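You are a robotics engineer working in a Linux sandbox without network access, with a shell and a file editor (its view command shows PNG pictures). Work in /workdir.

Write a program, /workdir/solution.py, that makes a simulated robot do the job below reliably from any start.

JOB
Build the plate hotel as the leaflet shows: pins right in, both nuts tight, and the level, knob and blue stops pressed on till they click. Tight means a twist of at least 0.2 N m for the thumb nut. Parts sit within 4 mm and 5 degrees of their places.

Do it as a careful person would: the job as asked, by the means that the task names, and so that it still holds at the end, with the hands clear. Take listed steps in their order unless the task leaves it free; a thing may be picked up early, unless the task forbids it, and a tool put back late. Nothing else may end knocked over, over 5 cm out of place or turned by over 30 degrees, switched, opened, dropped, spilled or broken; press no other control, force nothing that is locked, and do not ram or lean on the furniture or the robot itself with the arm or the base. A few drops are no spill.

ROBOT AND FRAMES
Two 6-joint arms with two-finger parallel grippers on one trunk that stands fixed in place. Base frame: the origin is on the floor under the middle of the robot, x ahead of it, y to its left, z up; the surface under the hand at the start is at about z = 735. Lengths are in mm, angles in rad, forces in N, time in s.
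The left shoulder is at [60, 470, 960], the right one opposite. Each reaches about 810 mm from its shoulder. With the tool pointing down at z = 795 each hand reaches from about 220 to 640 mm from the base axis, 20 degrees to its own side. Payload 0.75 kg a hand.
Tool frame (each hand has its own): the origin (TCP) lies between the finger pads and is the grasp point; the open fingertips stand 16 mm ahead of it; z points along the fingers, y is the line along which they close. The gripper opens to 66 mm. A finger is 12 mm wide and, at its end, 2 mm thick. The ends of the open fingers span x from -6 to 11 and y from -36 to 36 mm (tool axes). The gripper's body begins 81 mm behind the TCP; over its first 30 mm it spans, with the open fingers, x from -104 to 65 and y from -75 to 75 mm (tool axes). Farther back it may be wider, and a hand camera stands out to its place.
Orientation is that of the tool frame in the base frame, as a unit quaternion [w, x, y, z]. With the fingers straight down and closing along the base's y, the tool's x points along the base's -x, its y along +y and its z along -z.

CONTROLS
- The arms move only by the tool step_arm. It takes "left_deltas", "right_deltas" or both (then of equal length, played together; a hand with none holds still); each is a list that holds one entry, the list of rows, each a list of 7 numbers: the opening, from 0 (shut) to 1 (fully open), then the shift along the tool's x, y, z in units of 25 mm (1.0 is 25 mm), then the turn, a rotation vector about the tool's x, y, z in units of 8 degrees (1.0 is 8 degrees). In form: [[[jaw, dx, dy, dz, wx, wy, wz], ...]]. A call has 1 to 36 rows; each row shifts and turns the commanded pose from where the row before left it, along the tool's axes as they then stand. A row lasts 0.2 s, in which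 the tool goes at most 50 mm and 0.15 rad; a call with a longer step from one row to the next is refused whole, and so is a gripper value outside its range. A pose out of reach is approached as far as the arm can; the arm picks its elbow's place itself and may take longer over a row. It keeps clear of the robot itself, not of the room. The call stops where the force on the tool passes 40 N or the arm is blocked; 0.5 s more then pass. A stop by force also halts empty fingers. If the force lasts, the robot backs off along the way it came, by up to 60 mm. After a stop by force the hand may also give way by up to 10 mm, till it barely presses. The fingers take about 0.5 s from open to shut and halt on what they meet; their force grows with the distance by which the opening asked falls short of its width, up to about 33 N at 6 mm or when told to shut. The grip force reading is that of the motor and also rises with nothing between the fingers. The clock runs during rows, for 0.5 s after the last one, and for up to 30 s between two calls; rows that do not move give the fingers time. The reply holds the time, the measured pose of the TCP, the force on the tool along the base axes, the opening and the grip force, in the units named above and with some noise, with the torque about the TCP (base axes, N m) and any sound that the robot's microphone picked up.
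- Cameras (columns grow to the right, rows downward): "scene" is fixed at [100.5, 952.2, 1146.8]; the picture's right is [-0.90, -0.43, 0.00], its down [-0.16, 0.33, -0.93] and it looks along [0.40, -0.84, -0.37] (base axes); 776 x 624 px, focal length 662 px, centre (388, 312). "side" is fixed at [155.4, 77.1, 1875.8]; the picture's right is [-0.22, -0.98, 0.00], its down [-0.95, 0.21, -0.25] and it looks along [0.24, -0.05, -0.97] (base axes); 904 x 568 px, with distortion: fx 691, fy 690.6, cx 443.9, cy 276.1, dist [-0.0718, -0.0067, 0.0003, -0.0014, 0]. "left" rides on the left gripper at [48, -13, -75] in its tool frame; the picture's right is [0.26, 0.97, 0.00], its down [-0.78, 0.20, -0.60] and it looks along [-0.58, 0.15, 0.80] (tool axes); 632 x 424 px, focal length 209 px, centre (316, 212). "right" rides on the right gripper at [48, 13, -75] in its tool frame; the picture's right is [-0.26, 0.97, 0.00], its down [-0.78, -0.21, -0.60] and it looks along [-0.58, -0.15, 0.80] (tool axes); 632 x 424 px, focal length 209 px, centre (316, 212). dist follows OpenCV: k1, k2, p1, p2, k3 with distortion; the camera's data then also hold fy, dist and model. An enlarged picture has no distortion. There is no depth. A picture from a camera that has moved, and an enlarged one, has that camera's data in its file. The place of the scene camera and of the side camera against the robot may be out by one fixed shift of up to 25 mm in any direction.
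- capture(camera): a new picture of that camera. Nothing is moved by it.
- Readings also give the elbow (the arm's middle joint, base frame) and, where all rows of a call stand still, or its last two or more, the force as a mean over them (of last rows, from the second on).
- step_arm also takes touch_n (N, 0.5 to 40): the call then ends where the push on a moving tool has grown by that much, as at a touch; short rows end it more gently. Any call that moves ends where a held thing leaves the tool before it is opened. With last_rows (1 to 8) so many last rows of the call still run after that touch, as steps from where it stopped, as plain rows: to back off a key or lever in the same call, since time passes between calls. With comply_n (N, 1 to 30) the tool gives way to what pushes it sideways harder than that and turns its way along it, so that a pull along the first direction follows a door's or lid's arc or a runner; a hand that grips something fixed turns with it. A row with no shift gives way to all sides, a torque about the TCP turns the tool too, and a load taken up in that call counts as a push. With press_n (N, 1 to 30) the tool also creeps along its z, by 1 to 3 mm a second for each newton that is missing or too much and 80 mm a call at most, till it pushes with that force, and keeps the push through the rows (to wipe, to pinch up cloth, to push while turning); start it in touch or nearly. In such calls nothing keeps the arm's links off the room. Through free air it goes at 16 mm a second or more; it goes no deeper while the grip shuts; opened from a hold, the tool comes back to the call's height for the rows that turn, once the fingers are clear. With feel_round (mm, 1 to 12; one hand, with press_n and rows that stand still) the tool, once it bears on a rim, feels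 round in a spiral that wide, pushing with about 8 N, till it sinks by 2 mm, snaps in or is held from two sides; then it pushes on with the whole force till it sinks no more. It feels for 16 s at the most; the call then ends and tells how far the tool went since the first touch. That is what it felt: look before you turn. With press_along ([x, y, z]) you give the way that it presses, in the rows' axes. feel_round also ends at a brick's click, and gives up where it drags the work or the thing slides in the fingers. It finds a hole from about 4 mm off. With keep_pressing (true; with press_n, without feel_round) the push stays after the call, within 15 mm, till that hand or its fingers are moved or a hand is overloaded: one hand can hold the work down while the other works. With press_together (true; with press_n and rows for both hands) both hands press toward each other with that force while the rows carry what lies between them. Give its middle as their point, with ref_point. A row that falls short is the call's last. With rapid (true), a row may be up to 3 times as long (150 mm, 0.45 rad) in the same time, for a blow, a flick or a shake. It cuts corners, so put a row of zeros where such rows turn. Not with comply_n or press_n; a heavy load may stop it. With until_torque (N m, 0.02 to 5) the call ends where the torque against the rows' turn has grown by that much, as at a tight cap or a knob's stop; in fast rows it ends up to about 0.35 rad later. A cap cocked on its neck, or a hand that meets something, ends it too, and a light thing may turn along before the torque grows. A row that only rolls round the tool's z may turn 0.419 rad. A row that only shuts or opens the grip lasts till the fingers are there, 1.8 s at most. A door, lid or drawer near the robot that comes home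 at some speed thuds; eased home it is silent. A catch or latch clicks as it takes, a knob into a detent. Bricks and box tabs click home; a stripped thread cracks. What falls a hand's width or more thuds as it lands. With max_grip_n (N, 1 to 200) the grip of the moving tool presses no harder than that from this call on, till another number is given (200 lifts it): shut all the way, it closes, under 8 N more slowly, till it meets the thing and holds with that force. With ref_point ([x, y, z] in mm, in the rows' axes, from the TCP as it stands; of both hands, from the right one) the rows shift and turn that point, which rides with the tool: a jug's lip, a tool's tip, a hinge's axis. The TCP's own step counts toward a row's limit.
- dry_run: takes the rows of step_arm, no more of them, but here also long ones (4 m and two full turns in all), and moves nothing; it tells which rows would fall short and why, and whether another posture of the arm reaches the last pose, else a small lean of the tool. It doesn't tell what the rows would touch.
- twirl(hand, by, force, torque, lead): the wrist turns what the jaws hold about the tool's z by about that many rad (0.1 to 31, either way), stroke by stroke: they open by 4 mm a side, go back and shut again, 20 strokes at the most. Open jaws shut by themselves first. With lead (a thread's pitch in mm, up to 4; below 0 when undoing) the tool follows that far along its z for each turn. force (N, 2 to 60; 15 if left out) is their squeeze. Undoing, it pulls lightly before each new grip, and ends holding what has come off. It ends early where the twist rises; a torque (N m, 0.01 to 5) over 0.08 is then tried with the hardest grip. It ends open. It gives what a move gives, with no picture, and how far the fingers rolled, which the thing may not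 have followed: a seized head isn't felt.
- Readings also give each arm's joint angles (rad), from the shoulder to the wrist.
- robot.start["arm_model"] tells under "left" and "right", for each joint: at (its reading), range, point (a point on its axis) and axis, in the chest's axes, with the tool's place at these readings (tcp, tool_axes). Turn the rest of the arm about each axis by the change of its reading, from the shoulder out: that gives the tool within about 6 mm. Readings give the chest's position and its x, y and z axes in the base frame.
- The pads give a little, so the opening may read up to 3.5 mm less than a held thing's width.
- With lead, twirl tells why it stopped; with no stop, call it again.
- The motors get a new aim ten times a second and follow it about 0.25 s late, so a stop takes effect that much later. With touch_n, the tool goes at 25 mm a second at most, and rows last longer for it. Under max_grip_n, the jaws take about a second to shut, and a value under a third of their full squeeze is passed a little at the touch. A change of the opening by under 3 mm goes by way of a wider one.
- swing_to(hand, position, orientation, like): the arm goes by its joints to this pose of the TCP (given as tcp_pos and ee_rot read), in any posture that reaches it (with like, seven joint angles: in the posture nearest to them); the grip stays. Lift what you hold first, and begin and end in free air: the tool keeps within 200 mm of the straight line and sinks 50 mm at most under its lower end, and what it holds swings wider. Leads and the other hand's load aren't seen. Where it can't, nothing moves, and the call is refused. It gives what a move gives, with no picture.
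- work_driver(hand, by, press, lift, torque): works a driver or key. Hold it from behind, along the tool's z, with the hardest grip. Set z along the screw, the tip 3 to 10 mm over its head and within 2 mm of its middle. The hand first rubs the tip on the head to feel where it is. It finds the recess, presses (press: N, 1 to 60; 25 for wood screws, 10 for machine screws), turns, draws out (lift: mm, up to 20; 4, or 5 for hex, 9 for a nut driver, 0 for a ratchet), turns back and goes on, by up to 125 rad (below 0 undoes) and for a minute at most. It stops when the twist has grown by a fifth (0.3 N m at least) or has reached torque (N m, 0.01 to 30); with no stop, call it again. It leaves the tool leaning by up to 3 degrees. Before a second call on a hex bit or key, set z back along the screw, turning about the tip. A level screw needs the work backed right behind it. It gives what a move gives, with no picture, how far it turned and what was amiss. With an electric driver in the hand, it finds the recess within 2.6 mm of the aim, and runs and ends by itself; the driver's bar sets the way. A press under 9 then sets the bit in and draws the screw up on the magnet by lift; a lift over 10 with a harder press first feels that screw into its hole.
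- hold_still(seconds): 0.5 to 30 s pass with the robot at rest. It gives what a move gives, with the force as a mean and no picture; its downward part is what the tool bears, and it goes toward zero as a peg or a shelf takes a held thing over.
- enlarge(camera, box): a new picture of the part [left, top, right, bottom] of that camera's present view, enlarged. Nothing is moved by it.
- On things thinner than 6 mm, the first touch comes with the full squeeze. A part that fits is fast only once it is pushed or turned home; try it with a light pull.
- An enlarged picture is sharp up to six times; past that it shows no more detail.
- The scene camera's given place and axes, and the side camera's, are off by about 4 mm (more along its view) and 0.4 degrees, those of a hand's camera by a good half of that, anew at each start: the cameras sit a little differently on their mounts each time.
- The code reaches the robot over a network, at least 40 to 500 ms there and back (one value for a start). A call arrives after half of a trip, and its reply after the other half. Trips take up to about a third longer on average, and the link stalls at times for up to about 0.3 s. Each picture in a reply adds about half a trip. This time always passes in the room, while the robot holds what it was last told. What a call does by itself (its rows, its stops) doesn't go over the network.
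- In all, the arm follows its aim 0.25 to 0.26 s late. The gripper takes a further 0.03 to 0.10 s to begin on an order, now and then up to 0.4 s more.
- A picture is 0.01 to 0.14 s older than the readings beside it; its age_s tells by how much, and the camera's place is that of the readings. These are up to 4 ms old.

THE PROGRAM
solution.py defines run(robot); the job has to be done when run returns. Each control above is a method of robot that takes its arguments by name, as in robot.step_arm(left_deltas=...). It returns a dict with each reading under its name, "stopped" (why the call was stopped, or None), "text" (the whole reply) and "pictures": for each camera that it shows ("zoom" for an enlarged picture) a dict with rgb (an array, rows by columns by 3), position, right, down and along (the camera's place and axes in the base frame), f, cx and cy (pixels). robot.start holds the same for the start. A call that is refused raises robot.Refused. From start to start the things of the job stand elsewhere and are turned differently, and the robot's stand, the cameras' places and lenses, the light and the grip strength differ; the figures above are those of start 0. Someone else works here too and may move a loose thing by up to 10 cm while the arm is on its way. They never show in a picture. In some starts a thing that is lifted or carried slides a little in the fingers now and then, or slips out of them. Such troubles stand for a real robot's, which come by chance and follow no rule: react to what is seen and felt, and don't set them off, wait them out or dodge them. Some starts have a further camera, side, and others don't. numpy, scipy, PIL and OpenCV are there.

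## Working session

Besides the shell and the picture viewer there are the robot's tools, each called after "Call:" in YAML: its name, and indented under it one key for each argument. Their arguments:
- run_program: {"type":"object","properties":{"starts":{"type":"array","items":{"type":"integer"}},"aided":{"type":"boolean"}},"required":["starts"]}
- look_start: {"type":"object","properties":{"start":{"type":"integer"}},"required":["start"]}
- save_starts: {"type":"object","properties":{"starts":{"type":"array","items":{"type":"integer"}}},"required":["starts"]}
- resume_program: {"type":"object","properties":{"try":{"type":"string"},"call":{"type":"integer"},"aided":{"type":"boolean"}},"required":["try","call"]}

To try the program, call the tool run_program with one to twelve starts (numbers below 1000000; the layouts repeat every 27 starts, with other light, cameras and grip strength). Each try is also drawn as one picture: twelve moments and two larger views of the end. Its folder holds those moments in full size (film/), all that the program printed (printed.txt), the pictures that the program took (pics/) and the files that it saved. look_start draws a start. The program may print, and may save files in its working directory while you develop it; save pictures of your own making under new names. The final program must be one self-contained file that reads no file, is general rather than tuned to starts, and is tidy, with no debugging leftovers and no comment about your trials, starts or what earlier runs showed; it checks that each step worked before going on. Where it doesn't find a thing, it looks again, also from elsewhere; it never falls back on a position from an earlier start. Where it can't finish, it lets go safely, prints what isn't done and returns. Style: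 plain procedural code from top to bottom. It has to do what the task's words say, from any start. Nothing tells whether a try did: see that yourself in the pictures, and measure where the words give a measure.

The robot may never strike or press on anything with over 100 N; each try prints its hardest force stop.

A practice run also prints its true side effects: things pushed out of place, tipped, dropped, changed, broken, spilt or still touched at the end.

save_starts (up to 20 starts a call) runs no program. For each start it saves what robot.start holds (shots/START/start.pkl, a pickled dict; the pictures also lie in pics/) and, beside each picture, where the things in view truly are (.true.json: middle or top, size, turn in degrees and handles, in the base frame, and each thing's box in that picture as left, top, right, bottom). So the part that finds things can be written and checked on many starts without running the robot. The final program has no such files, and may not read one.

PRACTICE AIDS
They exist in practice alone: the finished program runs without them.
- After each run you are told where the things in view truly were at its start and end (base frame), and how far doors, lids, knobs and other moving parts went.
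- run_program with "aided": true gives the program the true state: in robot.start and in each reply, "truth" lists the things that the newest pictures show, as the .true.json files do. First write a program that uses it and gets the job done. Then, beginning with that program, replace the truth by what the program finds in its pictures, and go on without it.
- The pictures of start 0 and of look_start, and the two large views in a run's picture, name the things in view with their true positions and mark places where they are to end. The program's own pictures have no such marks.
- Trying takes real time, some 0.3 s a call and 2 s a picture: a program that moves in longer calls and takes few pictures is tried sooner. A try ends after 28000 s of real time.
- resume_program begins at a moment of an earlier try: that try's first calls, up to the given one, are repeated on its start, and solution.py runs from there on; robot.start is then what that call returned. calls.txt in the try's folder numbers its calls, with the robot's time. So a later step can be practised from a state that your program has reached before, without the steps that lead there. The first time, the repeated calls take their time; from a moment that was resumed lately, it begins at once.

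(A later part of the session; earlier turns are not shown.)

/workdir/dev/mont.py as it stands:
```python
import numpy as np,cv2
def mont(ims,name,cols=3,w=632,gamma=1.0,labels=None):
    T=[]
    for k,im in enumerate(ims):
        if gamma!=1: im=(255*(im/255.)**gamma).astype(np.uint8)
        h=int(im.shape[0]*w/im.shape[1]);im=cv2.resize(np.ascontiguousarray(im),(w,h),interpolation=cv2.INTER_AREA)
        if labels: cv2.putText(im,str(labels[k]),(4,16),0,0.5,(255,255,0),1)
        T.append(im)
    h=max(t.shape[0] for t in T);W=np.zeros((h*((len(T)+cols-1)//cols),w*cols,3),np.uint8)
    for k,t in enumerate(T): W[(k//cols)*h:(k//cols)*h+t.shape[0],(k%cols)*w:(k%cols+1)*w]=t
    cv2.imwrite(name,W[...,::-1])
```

View /workdir/start0/pics/000_scene.png

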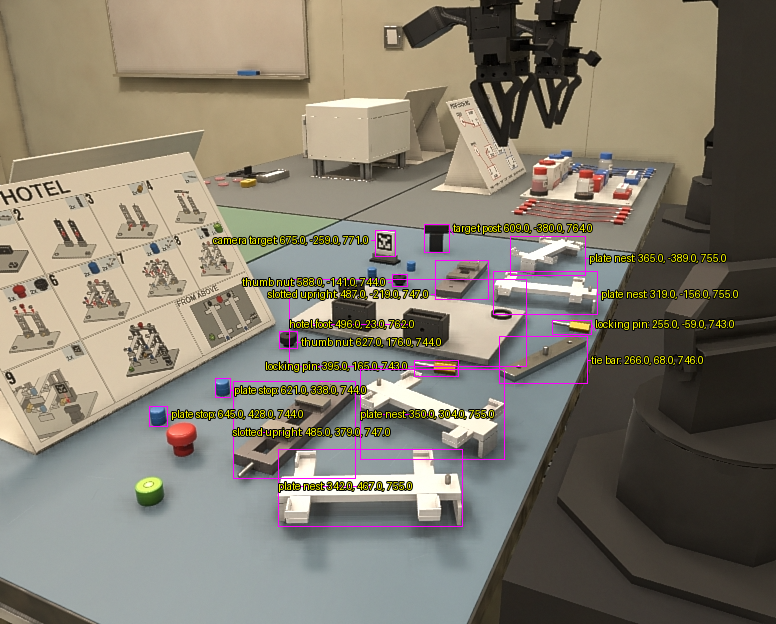

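```bash
cd /workdir && ls shots/3 shots/3/pics v | head -80; cat dev/top.py; ls runs/*; python -c "
import json
print(json.dumps(json.load(open('shots/3/pics/000_scene.true.json'))[:2] if isinstance(json.load(open('shots/3/pics/000_scene.true.json')),list) else json.load(open('shots/3/pics/000_scene.true.json')),indent=0)[:1500])"
```

```text
shots/3:
pics
start.pkl

shots/3/pics:
000_left.json
000_left.png
000_left.true.json
000_right.json
000_right.png
000_right.true.json
000_scene.json
000_scene.png
000_scene.true.json
000_side.json
000_side.png
000_side.true.json

v:
a.png
b.png
import pickle,json,glob,sys,cv2,numpy as np
sys.path.insert(0,'dev')
from mont import mont
def ortho(s,cams=('side','scene')):
    st=pickle.load(open(f'shots/{s}/start.pkl','rb'));P=st['pictures']
    c=[c for c in cams if c in P][0];p=P[c]
    xs=np.arange(1000,0,-2.);ys=np.arange(750,-750,-2.)
    X,Y=np.meshgrid(xs,ys,indexing='ij');W=np.stack([X,Y,735+0*X],-1)-np.array(p['position'])
    R=np.array([p['right'],p['down'],p['along']]);C=W@R.T;u=C[...,:2]/np.maximum(C[...,2:],1)
    if p.get('dist') is not None:
        k=p['dist'];r2=np.minimum((u**2).sum(-1,keepdims=True),2);u=u*(1+k[0]*r2+k[1]*r2**2)
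    uv=(u*p['f']+[p['cx'],p['cy']]).astype(np.float32)
    im=cv2.remap(np.asarray(p['rgb']),uv,None,cv2.INTER_LINEAR)
    for x in range(200,1000,200): cv2.line(im,(0,(1000-x)//2),(750,(1000-x)//2),(255,255,0),1)
    for y in range(-600,700,200): cv2.line(im,((750-y)//2,0),((750-y)//2,500),(255,255,0),1)
    return im,c
if __name__=='__main__':
    S=[int(a) for a in sys.argv[1:]];o=[ortho(s) for s in S]
    mont([a for a,c in o],'v/a.png',cols=3,w=660,labels=[(s,c) for s,(a,c) in zip(S,o)],gamma=0.8)
runs/001_start0:
calls.txt
film
film.png
pics
printed.txt
solution.py

runs/004_start3:
calls.txt
film
film.png
pics
printed.txt
solution.py

runs/005_start2:
calls.txt
film
film.png
pics
printed.txt
solution.py
z.pkl

runs/005_start3:
calls.txt
film
film.png
pics
printed.txt
solution.py
z.pkl

runs/006_start3:
calls.txt
film
film.png
log.pkl
pics
printed.txt
solution.py

runs/006_start4:
calls.txt
film
film.png
log.pkl
pics
printed.txt
solution.py

runs/006_start5:
calls.txt
film
film.png
log.pkl
pics
printed.txt
solution.py

runs/006_start6:
calls.txt
film
film.png
log.pkl
pics
printed.txt
solution.py

runs/007_start3:
calls.txt
film
film.png
pics
printed.txt
solution.py

runs/008_start3:
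calls.txt
film
film.png
pics
printed.txt
solution.py

runs/009_start3:
calls.txt
film
film.png
log.pkl
pics
printed.txt
solution.py

runs/010_start3:
calls.txt
film
film.png
log.pkl
pics
printed.txt
solution.py

runs/011_start3:
calls.txt
film
film.png
log.pkl
pics
printed.txt
solution.py
{
"time_s": 0.0,
"things": [
{
"name": "hotel foot",
"centre": [
455.0,
-30.0,
762.0
],
"size": [
330.0,
200.0,
54.0
],
"yaw": -90.0,
"tilt": 0,
"foot_top_z": [
735.0,
789.0
],
"box": [
335,
289,
507,
383
]
},
{
"name": "slotted upright",
"centre": [
485.0,
281.0,
747.0
],
"size": [
50.0,
23.0,
208.0
],
"yaw": 6.0,
"tilt": 90,
"foot_top_z": [
735.0,
758.0
],
"box": [
301,
373,
375,
442
]
},
{
"name": "locking pin",
"centre": [
278.0,
101.0,
743.0
],
"size": [
18.0,
16.0,
59.0
],
"yaw": -68.0,
"tilt": 90,
"foot_top_z": [
735.0,
751.0
],
"box": [
493,
372,
534,
385
]
},
{
"name": "plate nest",
"centre": [
334.0,
262.0,
755.0
],
"size": [
94.0,
171.0,
40.0
],
"yaw": -82.0,
"tilt": 0,
"foot_top_z": [
735.0,
775.0
],
"box": [
382,
379,
511,
436
]
},
{
"name": "plate nest",
"centre": [
365.0,
478.0,
755.0
],
"size": [
94.0,
171.0,
40.0
],
"yaw": 88.0,
"tilt": 0,
"foot_top_z": [
735.0,
775.0
],
"box": [
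289,
440,
440,
519
]
},
{
"name": "slotted upright",
"centre": [
478.0,
-333.0,
747.0
],
"size": [
50.0,
23.0,
208.0
],
"yaw": 178.0,
"tilt": 90,
"foot_top_z": [
735.0,
758.0
],
"box": [
435,
270,
487,
304
]
},
{
"name": "locking pin",
"centre": [
270.0,
-159.0,
743.0
],
"size": [
18.0,
16.0,
59.0
],
"yaw": -100.0,
"tilt": 90,
"foot_top_z": [
735.0,
751.0
],
"box": [
534,
319,
568,
332
]
},
{
"name": "plate nest",
"centre": [
324.0,
-268.0,
755.0
],
"size": [
94.0,
171.0,
40.0
],
"yaw": -100.0,
"tilt": 0,
"foot_top_z": [
735.0,
775.0
],
"box": [
487,
276,
580,
317
]
},
{
"name": "pla
```

```bash
cd /workdir && python dev/top.py 3 4 5 6 && ls -t v | head -3
```

```text
a.png
b.png
```

View /workdir/v/a.png

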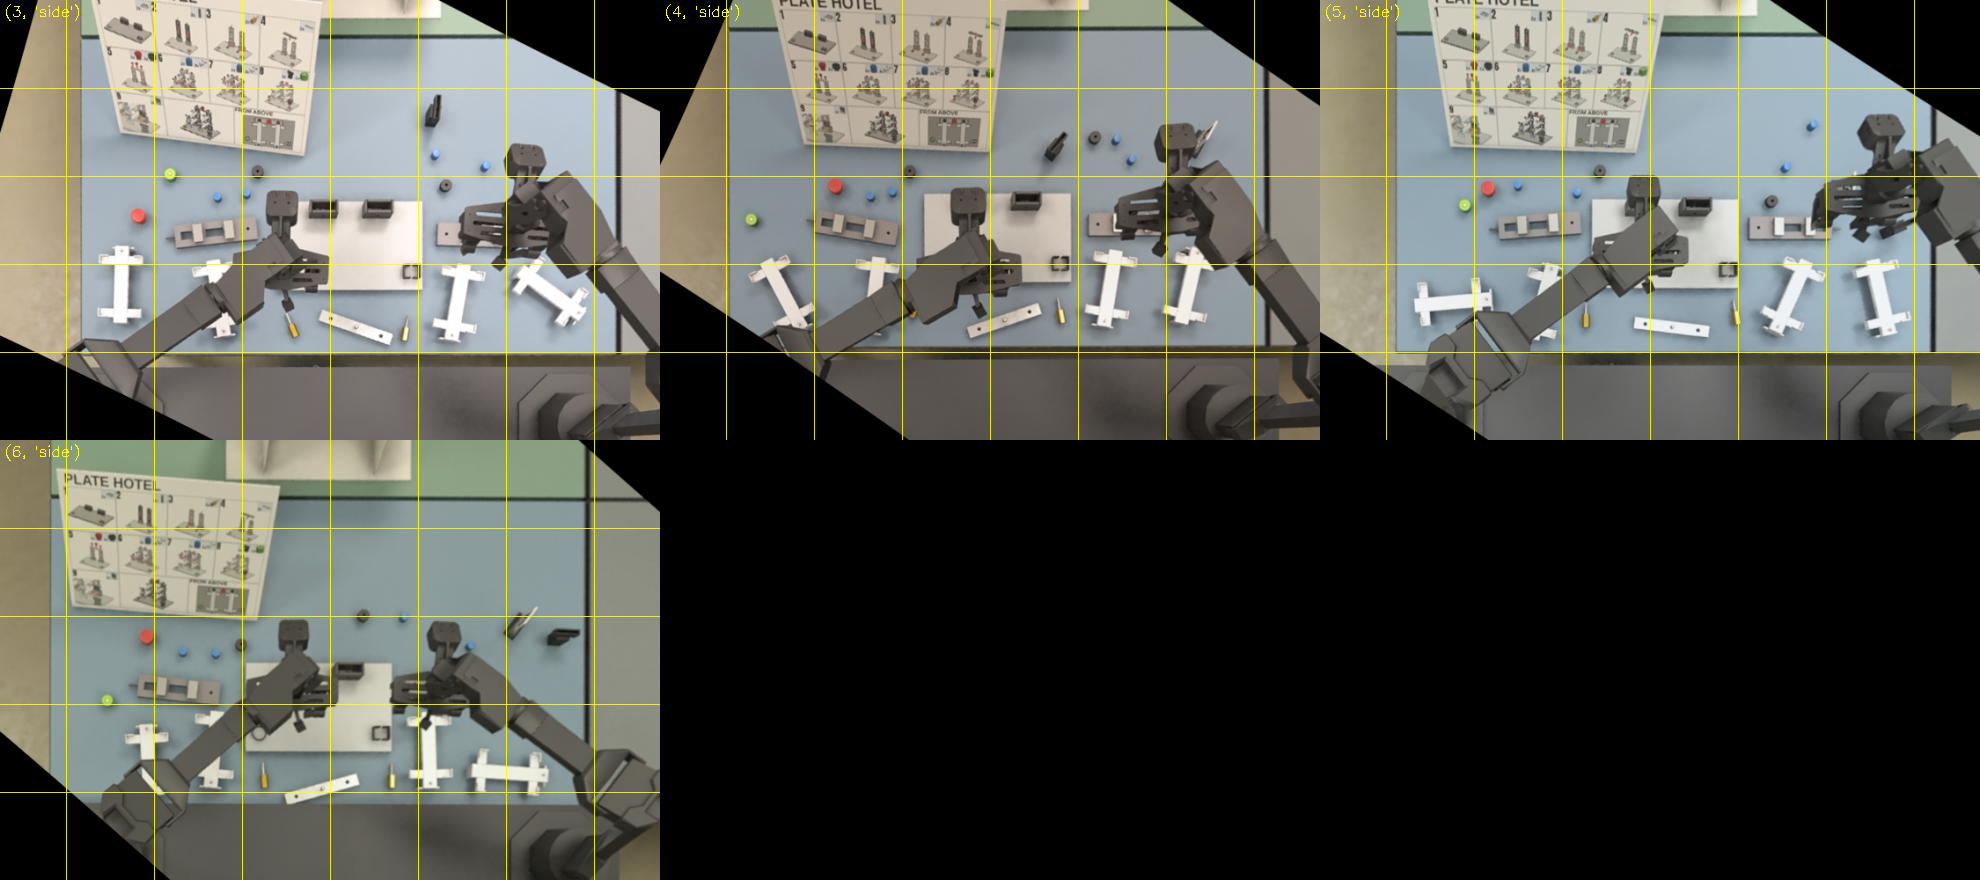

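```bash
cd /workdir && cat runs/009_start3/solution.py; cat runs/011_start3/solution.py; cat runs/006_start3/solution.py; tail -30 runs/009_start3/calls.txt | cut -c1-200; cat dev/errfit.py
```

```text
import numpy as np, pickle, time
from scipy.spatial.transform import Rotation
SIGN={'left':-1.,'right':1.}
def rot(v): return Rotation.from_rotvec(v).as_matrix()
def Rz(a): c,s=np.cos(a),np.sin(a); return np.array([[c,-s,0],[s,c,0],[0,0,1.]])
def Ry(a): c,s=np.cos(a),np.sin(a); return np.array([[c,0,s],[0,1,0],[-s,0,c]])
def Rx(a): c,s=np.cos(a),np.sin(a); return np.array([[1,0,0],[0,c,-s],[0,s,c]])
def pose(R=np.eye(3),p=(0,0,0)):
    T=np.eye(4);T[:3,:3]=R;T[:3,3]=p;return T
L1,L2,L3,BEND=305.85,300.,199.75,0.19596
def sh(h): return np.array([60,-470*SIGN[h],960.])
def fk(h,q):
    s=SIGN[h];A=Rz(s*q[0]);a=q[1]+BEND;b=q[1]+q[2]
    w=sh(h)+A@[L1*np.sin(a)+L2*np.sin(b),0,L1*np.cos(a)+L2*np.cos(b)]
    R=A@Ry(b)@Rz(s*q[3])@Ry(q[4])@Rz(s*q[5])
    return pose(R,w+L3*R[:,2])
def ik(h,T,flip=False):
    s=SIGN[h];w=T[:3,3]-L3*T[:3,2]-sh(h)
    hd=np.arctan2(w[1],w[0]);r=np.hypot(w[0],w[1]);d=np.linalg.norm(w)
    c=(d*d-L1*L1-L2*L2)/(2*L1*L2)
    if abs(c)>1: return None
    e=np.arccos(c);a=np.arctan2(r,w[2])-np.arctan2(L2*np.sin(e),L1+L2*c)
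    M=(Rz(hd)@Ry(a+e)).T@T[:3,:3]
    k=-1 if flip else 1
    return np.array([s*hd,a-BEND,e+BEND,s*np.arctan2(k*M[1,2],k*M[0,2]),k*np.arccos(np.clip(M[2,2],-1,1)),s*np.arctan2(k*M[2,1],-k*M[2,0])])
def jac(h,q):
    T=fk(h,q);J=np.zeros((6,6))
    for j in range(6):
        d=np.zeros(6);d[j]=1e-5;U=fk(h,q+d)
        J[:3,j]=(U[:3,3]-T[:3,3])/1e-5;J[3:,j]=Rotation.from_matrix(U[:3,:3]@T[:3,:3].T).as_rotvec()/1e-5
    return J
def Tof(r,h):
    q=r[h+'_ee_rot'];return pose(Rotation.from_quat([q[1],q[2],q[3],q[0]]).as_matrix(),r[h+'_tcp_pos'])
def qof(r,h): return np.array(r[h+'_joint angles'])[[0,1,3,4,5,6]]
def row(A,B,jaw):
    D=np.linalg.inv(A)@B
    return [jaw,*(D[:3,3]/25),*(Rotation.from_matrix(D[:3,:3]).as_rotvec()/np.radians(8))]
def quat(T):
    q=Rotation.from_matrix(T[:3,:3]).as_quat();return [q[3],q[0],q[1],q[2]]
class Arm:
    def __init__(s,robot,h): s.r=robot;s.h=h;s.jaw=1;s.log=[]
    def swing(s,q):
        T=fk(s.h,q);r=s.r.swing_to(hand=s.h,position=T[:3,3].tolist(),orientation=quat(T),like=np.insert(q,2,0).tolist());s.qc=np.array(q);return s.rec(r)
    def rec(s,r):
        s.last=r;s.log.append((s.qc.copy(),{k:v for k,v in r.items() if k not in('pictures',)}));return r
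    def play(s,qs,**kw):
        for i in range(0,len(qs),36):
            rows=[]
            for q in qs[i:i+36]:
                rows.append(row(fk(s.h,s.qc),fk(s.h,q),s.jaw));s.qc=np.array(q)
            r=s.rec(s.r.step_arm(**{s.h+'_deltas':[np.array(rows).tolist()]},**kw))
            if r['stopped']: print('stopped',r['stopped'])
        return r
    def to(s,q,still=0,**kw):
        n=1
        while True:
            qs=[s.qc+(q-s.qc)*k/n for k in range(n+1)]
            rows=np.array([row(fk(s.h,a),fk(s.h,b),1) for a,b in zip(qs,qs[1:])])
            if np.linalg.norm(rows[:,1:4],axis=1).max()<1.6 and np.linalg.norm(rows[:,4:],axis=1).max()<1.0: break
            n+=1
        return s.play(qs[1:]+[q]*still,**kw)
def aim(cam_target,dist,tilt,azim,roll=0):
    """tool pose pointing down, leaning by tilt toward azim"""
    R=Rz(azim)@Ry(np.pi-tilt)@Rz(roll)
    return pose(R,np.array(cam_target)-dist*R[:,2])

X={'left': [0.02646, -0.03804, 0.04932, -0.01694, -0.10211, -0.0168, 7.40804, 0.3673, 0.55648, -0.00773, 0.001, 0.00015], 'right': [-0.03049, -0.00137, -0.00153, 0.04489, 0.03229, 0.06954, -2.35782, -0.90339, 1.1886, -0.00294, 0.00099, 0.00057]}
def cmd(h,T):
    x=np.array(X[h]);return ik(h,T@np.linalg.inv(pose(rot(x[9:12]),x[6:9])))-x[:6]+np.array([0,-.014,-.008,0,0,0])
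def run(robot):
    out={};pics=[]
    for h in('left','right'):
        a=Arm(robot,h);s=-SIGN[h];q00=qof(robot.start,h)
        a.swing(cmd(h,aim([430,s*40-30,800],0,0.35,-s*0.8)))
        for jaw in(1,.76,.5,.27,0):
            a.jaw=jaw;r=a.to(a.qc,still=4)
            pics.append((h,jaw,r[h+'_grip_width'],Tof(r,h),robot.capture(camera=h)['pictures'][h],robot.enlarge(camera=h,box=[166,130,466,331])['pictures']['zoom']))
            print(h,jaw,r[h+'_grip_width'],r[h+'_finger_force'])
        if h=='right':
            out['static']=[(Tof(r,h),robot.capture(camera=c)['pictures'][c]) for c in('scene','side')]
        n0=len(a.log)
        for z in(770,766,762,758,754,750,746,742,746,750,754,758,762,770):
            r=a.to(cmd(h,aim([430,s*40-30,z],0,0.35,-s*0.8)),still=3)
        for k in range(3):
            r=a.rec(robot.hold_still(seconds=3));print('creep',r[h+'_tcp_pos'])
        a.to(cmd(h,aim([430,s*40-30,900],0,0.35,-s*0.8)))
        if h=='left': a.swing(cmd(h,aim([350,350,1000],0,0.,0)))
        out[h]=a.log
    a.jaw=1
    G=lambda x,z:aim([x,-90,z],0,0.5,np.pi/2)
    a.to(cmd(h,G(531,860)));a.to(cmd(h,G(531,778)),still=3);a.jaw=0;r=a.to(a.qc,still=5)
    pickle.dump((out,pics),open('log.pkl','wb'))
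    for x,z,yaw in[(531,782,0),(531,786,0),(531,790,0),(531,795,0),(531,800,0),(531,790,0),(525,790,0),(520,790,0),(510,790,0),(500,790,0),(480,790,0),(460,790,0),(440,790,0),(430,790,0),(430,790,-.1),(430,790,-.2),(430,790,-.4),(430,790,-.6),(430,790,-.8),(430,780,-.8)]:
        r=a.to(cmd(h,aim([x,-90,z],0,0.5,np.pi/2+yaw)),still=3);print(x,z,yaw,r[h+'_tcp_pos'],r[h+'_force'],r[h+'_moment'],r[h+'_grip_width'])
        if r['stopped']: print(r['text']);break
    a.jaw=1;r=a.to(a.qc,still=4)
    pickle.dump((out,pics),open('log.pkl','wb'))
    r=robot.step_arm(right_deltas=[[[1,0,0,-1.5,0,0,0]]*3])
    r=robot.step_arm(right_deltas=[[[1,0,1.5,-0.2,0,0,0]]*8]);print([l for l in r['text'].split('\n') if not l.startswith('left')],r['stopped'],r.keys())
import numpy as np, pickle, time
from scipy.spatial.transform import Rotation
SIGN={'left':-1.,'right':1.}
def rot(v): return Rotation.from_rotvec(v).as_matrix()
def Rz(a): c,s=np.cos(a),np.sin(a); return np.array([[c,-s,0],[s,c,0],[0,0,1.]])
def Ry(a): c,s=np.cos(a),np.sin(a); return np.array([[c,0,s],[0,1,0],[-s,0,c]])
def Rx(a): c,s=np.cos(a),np.sin(a); return np.array([[1,0,0],[0,c,-s],[0,s,c]])
def pose(R=np.eye(3),p=(0,0,0)):
    T=np.eye(4);T[:3,:3]=R;T[:3,3]=p;return T
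L1,L2,L3,BEND=305.85,300.,199.75,0.19596
def sh(h): return np.array([60,-470*SIGN[h],960.])
def fk(h,q):
    s=SIGN[h];A=Rz(s*q[0]);a=q[1]+BEND;b=q[1]+q[2]
    w=sh(h)+A@[L1*np.sin(a)+L2*np.sin(b),0,L1*np.cos(a)+L2*np.cos(b)]
    R=A@Ry(b)@Rz(s*q[3])@Ry(q[4])@Rz(s*q[5])
    return pose(R,w+L3*R[:,2])
def ik(h,T,flip=False):
    s=SIGN[h];w=T[:3,3]-L3*T[:3,2]-sh(h)
    hd=np.arctan2(w[1],w[0]);r=np.hypot(w[0],w[1]);d=np.linalg.norm(w)
    c=(d*d-L1*L1-L2*L2)/(2*L1*L2)
    if abs(c)>1: return None
    e=np.arccos(c);a=np.arctan2(r,w[2])-np.arctan2(L2*np.sin(e),L1+L2*c)
    M=(Rz(hd)@Ry(a+e)).T@T[:3,:3]
    k=-1 if flip else 1
    return np.array([s*hd,a-BEND,e+BEND,s*np.arctan2(k*M[1,2],k*M[0,2]),k*np.arccos(np.clip(M[2,2],-1,1)),s*np.arctan2(k*M[2,1],-k*M[2,0])])
def jac(h,q):
    T=fk(h,q);J=np.zeros((6,6))
    for j in range(6):
        d=np.zeros(6);d[j]=1e-5;U=fk(h,q+d)
        J[:3,j]=(U[:3,3]-T[:3,3])/1e-5;J[3:,j]=Rotation.from_matrix(U[:3,:3]@T[:3,:3].T).as_rotvec()/1e-5
    return J
def Tof(r,h):
    q=r[h+'_ee_rot'];return pose(Rotation.from_quat([q[1],q[2],q[3],q[0]]).as_matrix(),r[h+'_tcp_pos'])
def qof(r,h): return np.array(r[h+'_joint angles'])[[0,1,3,4,5,6]]
def row(A,B,jaw):
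    D=np.linalg.inv(A)@B
    return [jaw,*(D[:3,3]/25),*(Rotation.from_matrix(D[:3,:3]).as_rotvec()/np.radians(8))]
def quat(T):
    q=Rotation.from_matrix(T[:3,:3]).as_quat();return [q[3],q[0],q[1],q[2]]
class Arm:
    def __init__(s,robot,h): s.r=robot;s.h=h;s.jaw=1;s.log=[]
    def swing(s,q):
        T=fk(s.h,q);r=s.r.swing_to(hand=s.h,position=T[:3,3].tolist(),orientation=quat(T),like=np.insert(q,2,0).tolist());s.qc=np.array(q);return s.rec(r)
    def rec(s,r):
        s.last=r;s.log.append((s.qc.copy(),{k:v for k,v in r.items() if k not in('pictures',)}));return r
    def play(s,qs,**kw):
        for i in range(0,len(qs),36):
            rows=[]
            for q in qs[i:i+36]:
                rows.append(row(fk(s.h,s.qc),fk(s.h,q),s.jaw));s.qc=np.array(q)
            r=s.rec(s.r.step_arm(**{s.h+'_deltas':[np.array(rows).tolist()]},**kw))
            if r['stopped']: print('stopped',r['stopped'])
        return r
    def to(s,q,still=0,**kw):
        n=1
        while True:
            qs=[s.qc+(q-s.qc)*k/n for k in range(n+1)]
            rows=np.array([row(fk(s.h,a),fk(s.h,b),1) for a,b in zip(qs,qs[1:])])
            if np.linalg.norm(rows[:,1:4],axis=1).max()<1.6 and np.linalg.norm(rows[:,4:],axis=1).max()<1.0: break
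            n+=1
        return s.play(qs[1:]+[q]*still,**kw)
def aim(cam_target,dist,tilt,azim,roll=0):
    """tool pose pointing down, leaning by tilt toward azim"""
    R=Rz(azim)@Ry(np.pi-tilt)@Rz(roll)
    return pose(R,np.array(cam_target)-dist*R[:,2])

def run(robot):
    h='right';a=Arm(robot,h);out=[]
    T0=aim([450,-100,880],0,0.5,0.8)
    r=a.swing(ik(h,T0))
    def rec(tag,r): out.append((tag,a.qc.copy(),{k:v for k,v in r.items() if k!='pictures'}))
    for k in range(6): rec('hold',robot.hold_still(seconds=0.5))
    for k in range(10): rec('zero1',a.play([a.qc]))
    for k in range(8): rec('zero5',a.play([a.qc]*5))
    for k in range(6): rec('other',robot.step_arm(left_deltas=[[[1,0,0,0,0,0,0]]]))
    for k in range(24): rec('down',a.play([ik(h,pose(p=[0,0,-k-1.])@T0)]))
    for k in range(24): rec('side',a.play([ik(h,pose(p=[-0.35*k,0.35*k,-24.])@T0)]))
    for k in range(5):
        a.play([ik(h,pose(p=[0,0,z])@T0) for z in(0,10,20)]);rec('again',a.play([ik(h,pose(p=[0,0,z])@T0) for z in(10,0,-10,-15,-20,-20)]))
    for k in range(5):
        a.play([ik(h,pose(p=[0,0,z])@T0) for z in(0,10,20)]);rec('touch',a.play([ik(h,pose(p=[0,0,z])@T0) for z in(10,0,-10,-15,-20,-20)],touch_n=20))
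    pickle.dump(out,open('log.pkl','wb'))
import numpy as np, pickle, time
from scipy.spatial.transform import Rotation
SIGN={'left':-1.,'right':1.}
def rot(v): return Rotation.from_rotvec(v).as_matrix()
def Rz(a): c,s=np.cos(a),np.sin(a); return np.array([[c,-s,0],[s,c,0],[0,0,1.]])
def Ry(a): c,s=np.cos(a),np.sin(a); return np.array([[c,0,s],[0,1,0],[-s,0,c]])
def Rx(a): c,s=np.cos(a),np.sin(a); return np.array([[1,0,0],[0,c,-s],[0,s,c]])
def pose(R=np.eye(3),p=(0,0,0)):
    T=np.eye(4);T[:3,:3]=R;T[:3,3]=p;return T
L1,L2,L3,BEND=305.94,300.,199.7,0.1974
def sh(h): return np.array([60,-470*SIGN[h],960.])
def fk(h,q):
    s=SIGN[h];A=Rz(s*q[0]);a=q[1]+BEND;b=q[1]+q[2]
    w=sh(h)+A@[L1*np.sin(a)+L2*np.sin(b),0,L1*np.cos(a)+L2*np.cos(b)]
    R=A@Ry(b)@Rz(s*q[3])@Ry(q[4])@Rz(s*q[5])
    return pose(R,w+L3*R[:,2])
def ik(h,T,flip=False):
    s=SIGN[h];w=T[:3,3]-L3*T[:3,2]-sh(h)
    hd=np.arctan2(w[1],w[0]);r=np.hypot(w[0],w[1]);d=np.linalg.norm(w)
    c=(d*d-L1*L1-L2*L2)/(2*L1*L2)
    if abs(c)>1: return None
    e=np.arccos(c);a=np.arctan2(r,w[2])-np.arctan2(L2*np.sin(e),L1+L2*c)
    M=(Rz(hd)@Ry(a+e)).T@T[:3,:3]
    k=-1 if flip else 1
    return np.array([s*hd,a-BEND,e+BEND,s*np.arctan2(k*M[1,2],k*M[0,2]),k*np.arccos(np.clip(M[2,2],-1,1)),s*np.arctan2(k*M[2,1],-k*M[2,0])])
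def jac(h,q):
    T=fk(h,q);J=np.zeros((6,6))
    for j in range(6):
        d=np.zeros(6);d[j]=1e-5;U=fk(h,q+d)
        J[:3,j]=(U[:3,3]-T[:3,3])/1e-5;J[3:,j]=Rotation.from_matrix(U[:3,:3]@T[:3,:3].T).as_rotvec()/1e-5
    return J
def Tof(r,h):
    q=r[h+'_ee_rot'];return pose(Rotation.from_quat([q[1],q[2],q[3],q[0]]).as_matrix(),r[h+'_tcp_pos'])
def qof(r,h): return np.array(r[h+'_joint angles'])[[0,1,3,4,5,6]]
def row(A,B,jaw):
    D=np.linalg.inv(A)@B
    return [jaw,*(D[:3,3]/25),*(Rotation.from_matrix(D[:3,:3]).as_rotvec()/np.radians(8))]
def quat(T):
    q=Rotation.from_matrix(T[:3,:3]).as_quat();return [q[3],q[0],q[1],q[2]]
class Arm:
    def __init__(s,robot,h): s.r=robot;s.h=h;s.jaw=1;s.log=[]
    def swing(s,q):
        T=fk(s.h,q);r=s.r.swing_to(hand=s.h,position=T[:3,3].tolist(),orientation=quat(T),like=np.insert(q,2,0).tolist());s.qc=np.array(q);return s.rec(r)
    def rec(s,r):
        s.last=r;s.log.append((s.qc.copy(),{k:v for k,v in r.items() if k not in('pictures',)}));return r
    def play(s,qs,**kw):
        for i in range(0,len(qs),36):
            rows=[]
            for q in qs[i:i+36]:
                rows.append(row(fk(s.h,s.qc),fk(s.h,q),s.jaw));s.qc=np.array(q)
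            r=s.rec(s.r.step_arm(**{s.h+'_deltas':[np.array(rows).tolist()]},**kw))
            if r['stopped']: print('stopped',r['stopped'])
        return r
    def to(s,q,still=0,**kw):
        n=1
        while True:
            qs=[s.qc+(q-s.qc)*k/n for k in range(n+1)]
            rows=np.array([row(fk(s.h,a),fk(s.h,b),1) for a,b in zip(qs,qs[1:])])
            if np.linalg.norm(rows[:,1:4],axis=1).max()<1.6 and np.linalg.norm(rows[:,4:],axis=1).max()<1.0: break
            n+=1
        return s.play(qs[1:]+[q]*still,**kw)
def aim(cam_target,dist,tilt,azim,roll=0):
    """tool pose pointing down, leaning by tilt toward azim"""
    R=Rz(azim)@Ry(np.pi-tilt)@Rz(roll)
    return pose(R,np.array(cam_target)-dist*R[:,2])
def run(robot):
    out={}
    for h in ('left','right'):
        a=Arm(robot,h);s=-SIGN[h]
        q0=ik(h,aim([420,s*250,950],0,0.3,-s*0.3))
        a.swing(q0)
        for j in range(6):
            amp=[0.05,0.05,0.05,0.08,0.08,0.08][j]
            for k in [1,0.6,0.3,0,-0.3,-0.6,-1,-0.5,0]:
                q=q0.copy();q[j]+=amp*k
                a.to(q,still=3)
        out[h]=a.log
    pickle.dump(out,open('log.pkl','wb'))
68 79.1 s hold_still
69 82.7 s hold_still
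70 86.3 s hold_still
71 87.7 s step_arm
72 89.7 s step_arm
73 91.5 s step_arm
74 93.6 s step_arm
75 95.0 s step_arm
76 96.4 s step_arm
77 97.8 s step_arm
78 99.1 s step_arm
79 100.5 s step_arm
80 101.9 s step_arm
81 103.3 s step_arm
82 104.6 s step_arm
83 106.2 s step_arm
84 107.6 s step_arm
85 109.0 s step_arm
86 110.3 s step_arm
87 111.7 s step_arm
88 113.1 s step_arm
89 114.5 s step_arm
90 115.8 s step_arm
91 117.4 s step_arm
92 119.0 s step_arm
93 120.6 s step_arm
94 121.9 s step_arm
95 123.7 s step_arm
96 124.9 s step_arm
97 127.1 s step_arm
import sys,pickle; sys.path.insert(0,'dev')
import kin0
from kin0 import *
from scipy.optimize import least_squares
np.set_printoptions(precision=1,suppress=True,linewidth=200)
def tw(T): return np.r_[T[:3,3],Rotation.from_matrix(T[:3,:3]).as_rotvec()]
def qq(h,U):
    q=ik(h,U)
    return ik(h,U,True) if abs(q[3])>2.3 else q
def model(h,q,x):
    return fk(h,q+x[:6])@pose(rot(x[9:12]),x[6:9])
def fiterr(ERR,h):
    D=[(qq(h,U),U,Ut) for hh,U,Ut,c in ERR if hh==h]
    W=np.r_[1,1,1,200,200,200]/2
    def res(x): return np.r_[np.concatenate([tw(np.linalg.inv(model(h,q,x))@Ut)*W for q,U,Ut in D]),x[:6]/0.1,x[6:9]/3,x[9:]/0.01]
    r=least_squares(res,np.zeros(12),loss='soft_l1')
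    return r,D
if __name__=='__main__':
    ERR=pickle.load(open('dev/err3.pkl','rb'))
    for h in('left','right'):
        r,D=fiterr(ERR,h);x=r.x
        print(h,np.degrees(x[:6]),x[6:9],np.degrees(x[9:]))
        for q,U,Ut in D:
            e=tw(Ut@np.linalg.inv(model(h,q,x)));print(q,Ut[:3,3]-model(h,q,x)[:3,3],np.degrees(e[3:]))
```

```bash
cd /workdir && python -c "
import pickle,numpy as np
out,pics=pickle.load(open('runs/009_start3/log.pkl','rb'))
p=pics[0]
for k in (4,5): print({a:(b if a!='rgb' else b.shape) for a,b in p[k].items()})
o=pickle.load(open('runs/005_start3/z.pkl','rb'))
print(set(x[3]['rgb'].shape for x in o))
st=pickle.load(open('shots/3/start.pkl','rb'));print({a:(b if a!='rgb' else b.shape) for a,b in st['pictures']['side'].items()});print(st.keys())
print(out['right'][-1][1]['text'])
"; cat dev/dims.py; cat runs/009_start3/printed.txt | tail -5 | cut -c1-1200
```

```text
{'position': array([380.9,  57.3, 852.8]), 'right': array([ 0.4743,  0.8763, -0.0846]), 'down': array([ 0.5899, -0.2451,  0.7693]), 'along': array([ 0.6535, -0.4149, -0.6332]), 'f': 209.3, 'cx': 316.0, 'cy': 212.0, 'age_s': 0.046, 'rgb': (424, 632, 3)}
{'position': array([380.9,  57.3, 852.8]), 'right': array([ 0.4743,  0.8763, -0.0846]), 'down': array([ 0.5899, -0.245 ,  0.7694]), 'along': array([ 0.6535, -0.4149, -0.6332]), 'f': 440.8, 'cx': 316.0, 'cy': 173.0, 'age_s': 0.046, 'rgb': (424, 632, 3)}
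{(568, 904, 3), (624, 776, 3), (571, 904, 3)}
{'position': array([ 102.7,  122.1, 1902.5]), 'right': array([-0.4595, -0.8882,  0.    ]), 'down': array([-0.8513,  0.4404, -0.2852]), 'along': array([ 0.2533, -0.131 , -0.9585]), 'f': 658.9, 'cx': 443.9, 'cy': 276.1, 'fy': 658.4, 'dist': array([-0.0718, -0.0067,  0.0003, -0.0014,  0.    ]), 'model': 'radial', 'age_s': 0.03, 'rgb': (568, 904, 3)}
dict_keys(['stopped', 'text', 'clock', 'left_tcp_pos', 'left_ee_rot', 'left_force', 'left_moment', 'left_grip_width', 'left_finger_force', 'left_joint angles', 'left_elbow', 'right_tcp_pos', 'right_ee_rot', 'right_force', 'right_moment', 'right_grip_width', 'right_finger_force', 'right_joint angles', 'right_elbow', 'chest position', 'chest axes', 'pictures', 'arm_model'])
clock: 123.7
left_tcp_pos: [353.9, 356.2, 1004.8]
left_ee_rot: [-0.043, -0.021, 0.999, 0.004]
left_force: [0.6, 0.4, -0.1]
left_mean force: [0.09, 0.02, -0.33]
left_moment: [0.03, -0.01, -0.01]
left_grip_width: 0.1
left_finger_force: 25.6
left_joint angles: [0.354, -0.073, 0.0, 1.843, 0.024, 1.454, 0.391]
left_elbow: [95.5, 457.9, 1264.0]
right_tcp_pos: [437.4, -91.8, 785.3]
right_ee_rot: [0.255, -0.415, 0.87, 0.077]
right_force: [2.6, -5.8, 1.7]
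right_mean force: [2.66, -6.68, 2.86]
right_moment: [0.08, -0.09, 0.16]
right_grip_width: 66.2
right_finger_force: 0.3
right_joint angles: [0.799, 0.614, 0.0, 1.751, -0.133, 0.241, 0.028]
right_elbow: [216.4, -312.5, 1169.3]
right joints allow a turn about the tool's z of: [2.967, -3.142]
chest position: [0.0, 0.0, 960.1]
chest axes: [[1.0, 0.0, -0.0001], [0.0, 1.0, 0.0001], [0.0001, -0.0001, 1.0]]
__name__='x'
exec(open('dev/geo1.py').read())
import copy
np.set_printoptions(precision=2,suppress=True,linewidth=200)
OBS=[o[:3] for f in('dev/obs_static.pkl','dev/obs_hand.pkl') for o in pickle.load(open(f,'rb'))]
def vis(shape,p,T):
    eye=inv(T)[:3,3];S=facing_edges(shape,eye);X=apply(T,S[:,:3])
    own=sight_blocked(shape,eye,S[:,:3])
    keep=in_picture(p,X)&~(own&(S[:,12:13]!=np.arange(own.shape[1]))).any(1)
    return S,keep
def refine(n,fixed=(),iters=(3,2,2,1.5,1.5,1,1),obs=None,sd=1.5):
    m=globals()['m_'+n];D=dict(globals()['D_'+n]);D0=dict(D);keys=[k for k in D if k not in fixed]
    O=[[make_picture(r),T,T] for nn,r,T in (obs or OBS) if nn==n]
    for w0 in iters:
        s0=make_shape(m(Record(**D)));sk=[]
        for k in keys:
            s=make_shape(m(Record(**{**D,k:D[k]+1e-4})))
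            if len(s.all_samples)!=len(s0.all_samples): s=make_shape(m(Record(**{**D,k:D[k]-1e-4})));s.sg=-1
            else: s.sg=1
            s.samples=s.all_samples[s0.kept];sk.append(s)
        H=np.eye(len(keys))/sd**2;g=-np.array([D[k]-D0[k] for k in keys])/sd**2;back=[]
        for o in O:
            p,T,T0=o;width=w0*max(1,p.f/norm(T[:3,3])/4)
            S,keep=vis(s0,p,T);eye=inv(T)[:3,3]
            dP=np.zeros((len(S),3,len(keys)))
            for j,s in enumerate(sk):
                S2=facing_edges(s,eye)
                if len(S2)==len(S): dP[:,:,j]=(S2[:,:3]-S[:,:3])/1e-4*s.sg
            S=S[keep];dP=dP[keep]
            R=np.c_[S[:,:6],S[:,13],np.zeros((len(S),2))]
            J,miss,wt,us=edge_equations([p],R,T,width)
            Jd=np.einsum('ni,nik->nk',J[:,:3],dP);w=wt/(1.5*width)**2
            Bp=np.diag(1/np.array([4,4,4,.03,.03,.03])**2)
            A=(J.T*w)@J+Bp;B=(J.T*w)@Jd;b=J.T@(w*miss)-Bp@twist_of(inv(T0)@T)
            H+=(Jd.T*w)@Jd-B.T@inv(A)@B;g+=Jd.T@(w*miss)-B.T@inv(A)@b;back.append((A,B,b,(wt>0.4).mean()))
        x=np.linalg.solve(H,g)
        for k,v in zip(keys,x): D[k]+=v
        for o,(A,B,b,_) in zip(O,back): o[1]=o[1]@twist_pose(np.linalg.solve(A,b-B@x))
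    sig=np.sqrt(np.diag(inv(H)))
    print(n,' '.join(f'{k}={D[k]:.1f}({s:.1f})' for k,s in zip(keys,sig)),np.array([b[3] for b in back]))
    return D,O
def show(n,D,O,name='v/a.png',idx=None,cols=3,w=640):
    s=make_shape(globals()['m_'+n](Record(**D)));ims=[]
    for i,(p,T,_) in enumerate(O):
        if idx is not None and i not in idx: continue
        uv=project(p,apply(T,np.vstack(s.corners)));lo=np.clip(uv.min(0)-15,0,p.size).astype(int);hi=np.clip(uv.max(0)+15,0,p.size).astype(int)
        k=max(1,int(np.ceil(w/(hi-lo).max())));im=draw([p],[([(s,np.eye(4))],T)],s=k)[lo[1]*k:hi[1]*k,lo[0]*k:hi[0]*k]
        sq=np.zeros((max(im.shape[:2]),)*2+(3,),np.uint8);sq[:im.shape[0],:im.shape[1]]=im;ims.append(sq)
    return ims
430 790 -0.4 [451.1, -111.6, 781.3] [11.3, -3.4, -4.6] [-0.02, 0.23, 0.85] 30.9
430 790 -0.6 [446.9, -107.7, 782.6] [9.9, -6.6, -0.2] [0.06, 0.76, 1.59] 35.7
430 790 -0.8 [442.7, -103.2, 783.4] [8.5, -6.7, 1.2] [-0.08, 0.63, 1.75] 41.8
430 780 -0.8 [442.9, -103.1, 783.2] [-0.3, -15.7, 12.9] [-0.32, 0.83, 1.74] 41.8
['clock: 127.1', 'right_tcp_pos: [132.2, 53.1, 893.4]', 'right_ee_rot: [0.253, -0.429, 0.863, 0.082]', 'right_force: [0.7, -4.4, 0.1]', 'right_moment: [0.0, 0.05, -0.02]', 'right_grip_width: 65.6', 'right_finger_force: 0.1', 'right_joint angles: [1.574, 0.456, 0.0, 1.593, -0.552, 0.78, 0.99]', 'right_elbow: [60.2, -285.2, 1202.5]', "right joints allow a turn about the tool's z of: [1.92, -4.014]", 'chest position: [-0.1, 0.1, 960.1]', 'chest axes: [[1.0, 0.0, 0.0], [0.0, 1.0, 0.0], [0.0, 0.0, 1.0]]'] None dict_keys(['stopped', 'text', 'clock', 'left_tcp_pos', 'left_ee_rot', 'left_force', 'left_moment', 'left_grip_width', 'left_finger_force', 'left_joint angles', 'left_elbow', 'right_tcp_pos', 'right_ee_rot', 'right_force', 'right_moment',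 'right_grip_width', 'right_finger_force', 'right_joint angles', 'right_elbow', "right joints allow a turn about the tool's z of", 'chest position', 'chest axes', 'pictures'])
```

```bash
cd /workdir && python -c "
import pickle,numpy as np,sys
sys.path.insert(0,'dev')
from mont import mont
ims=[]
for s in (3,5,20):
    st=pickle.load(open(f'shots/{s}/start.pkl','rb'))
    ims+=[st['pictures'][c]['rgb'] for c in ('left','right')]
mont(ims,'v/a.png',cols=2,w=632)
"
```

```text
(no output)
```

View /workdir/v/a.png

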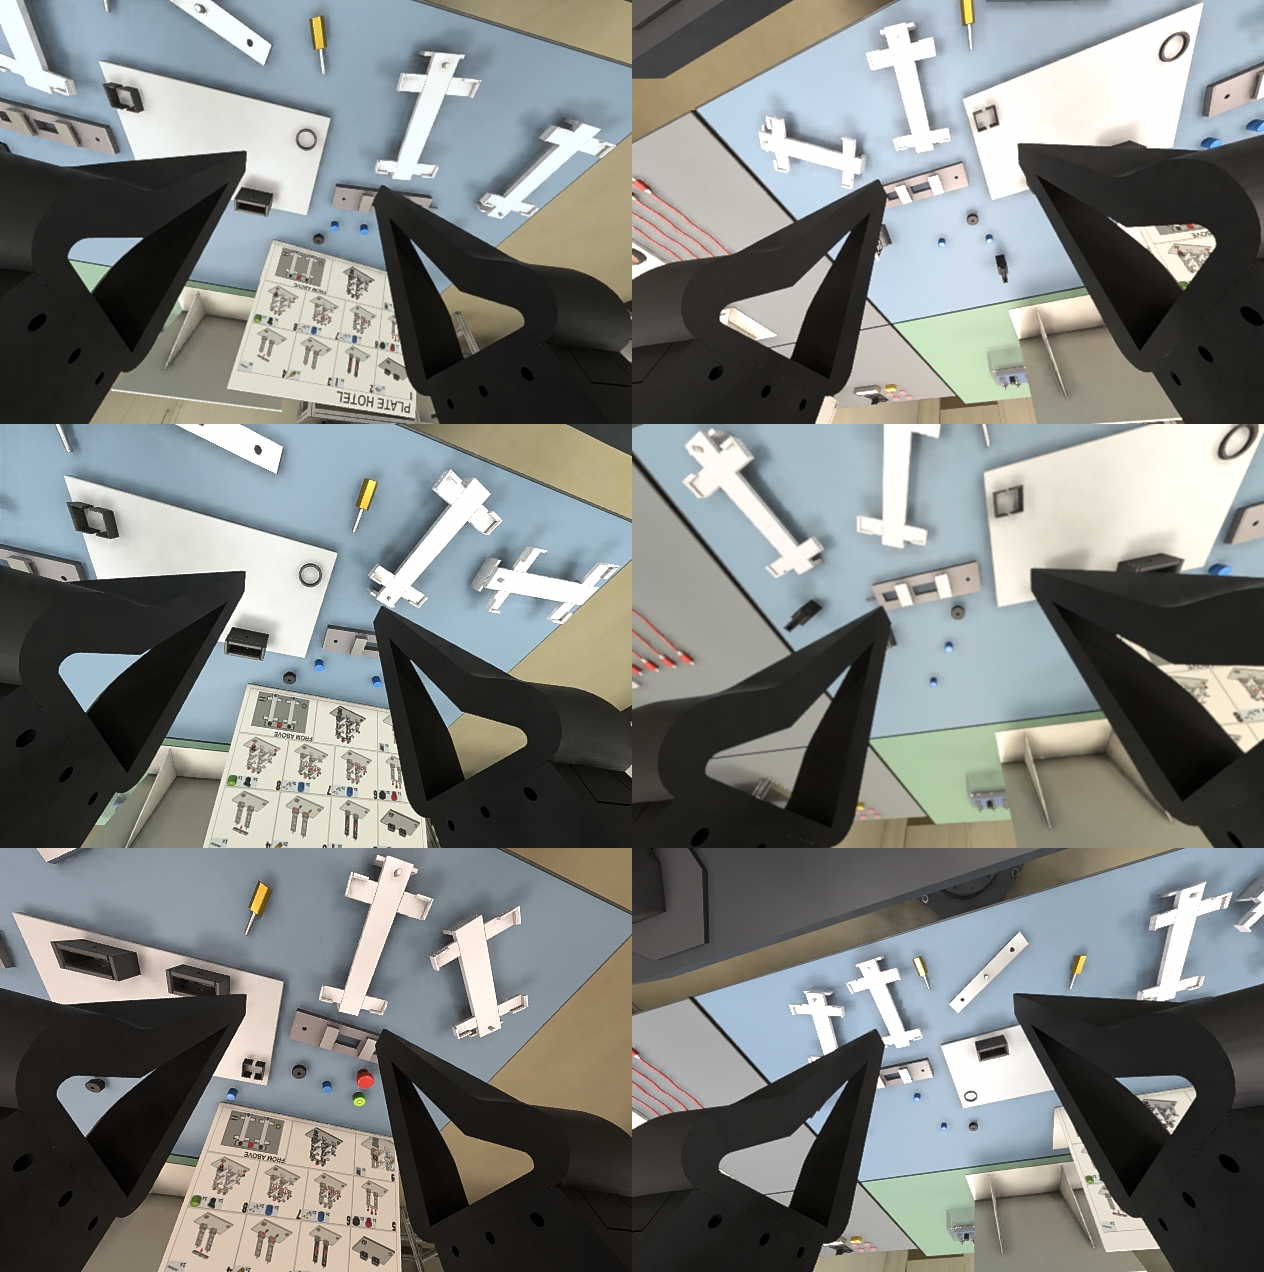

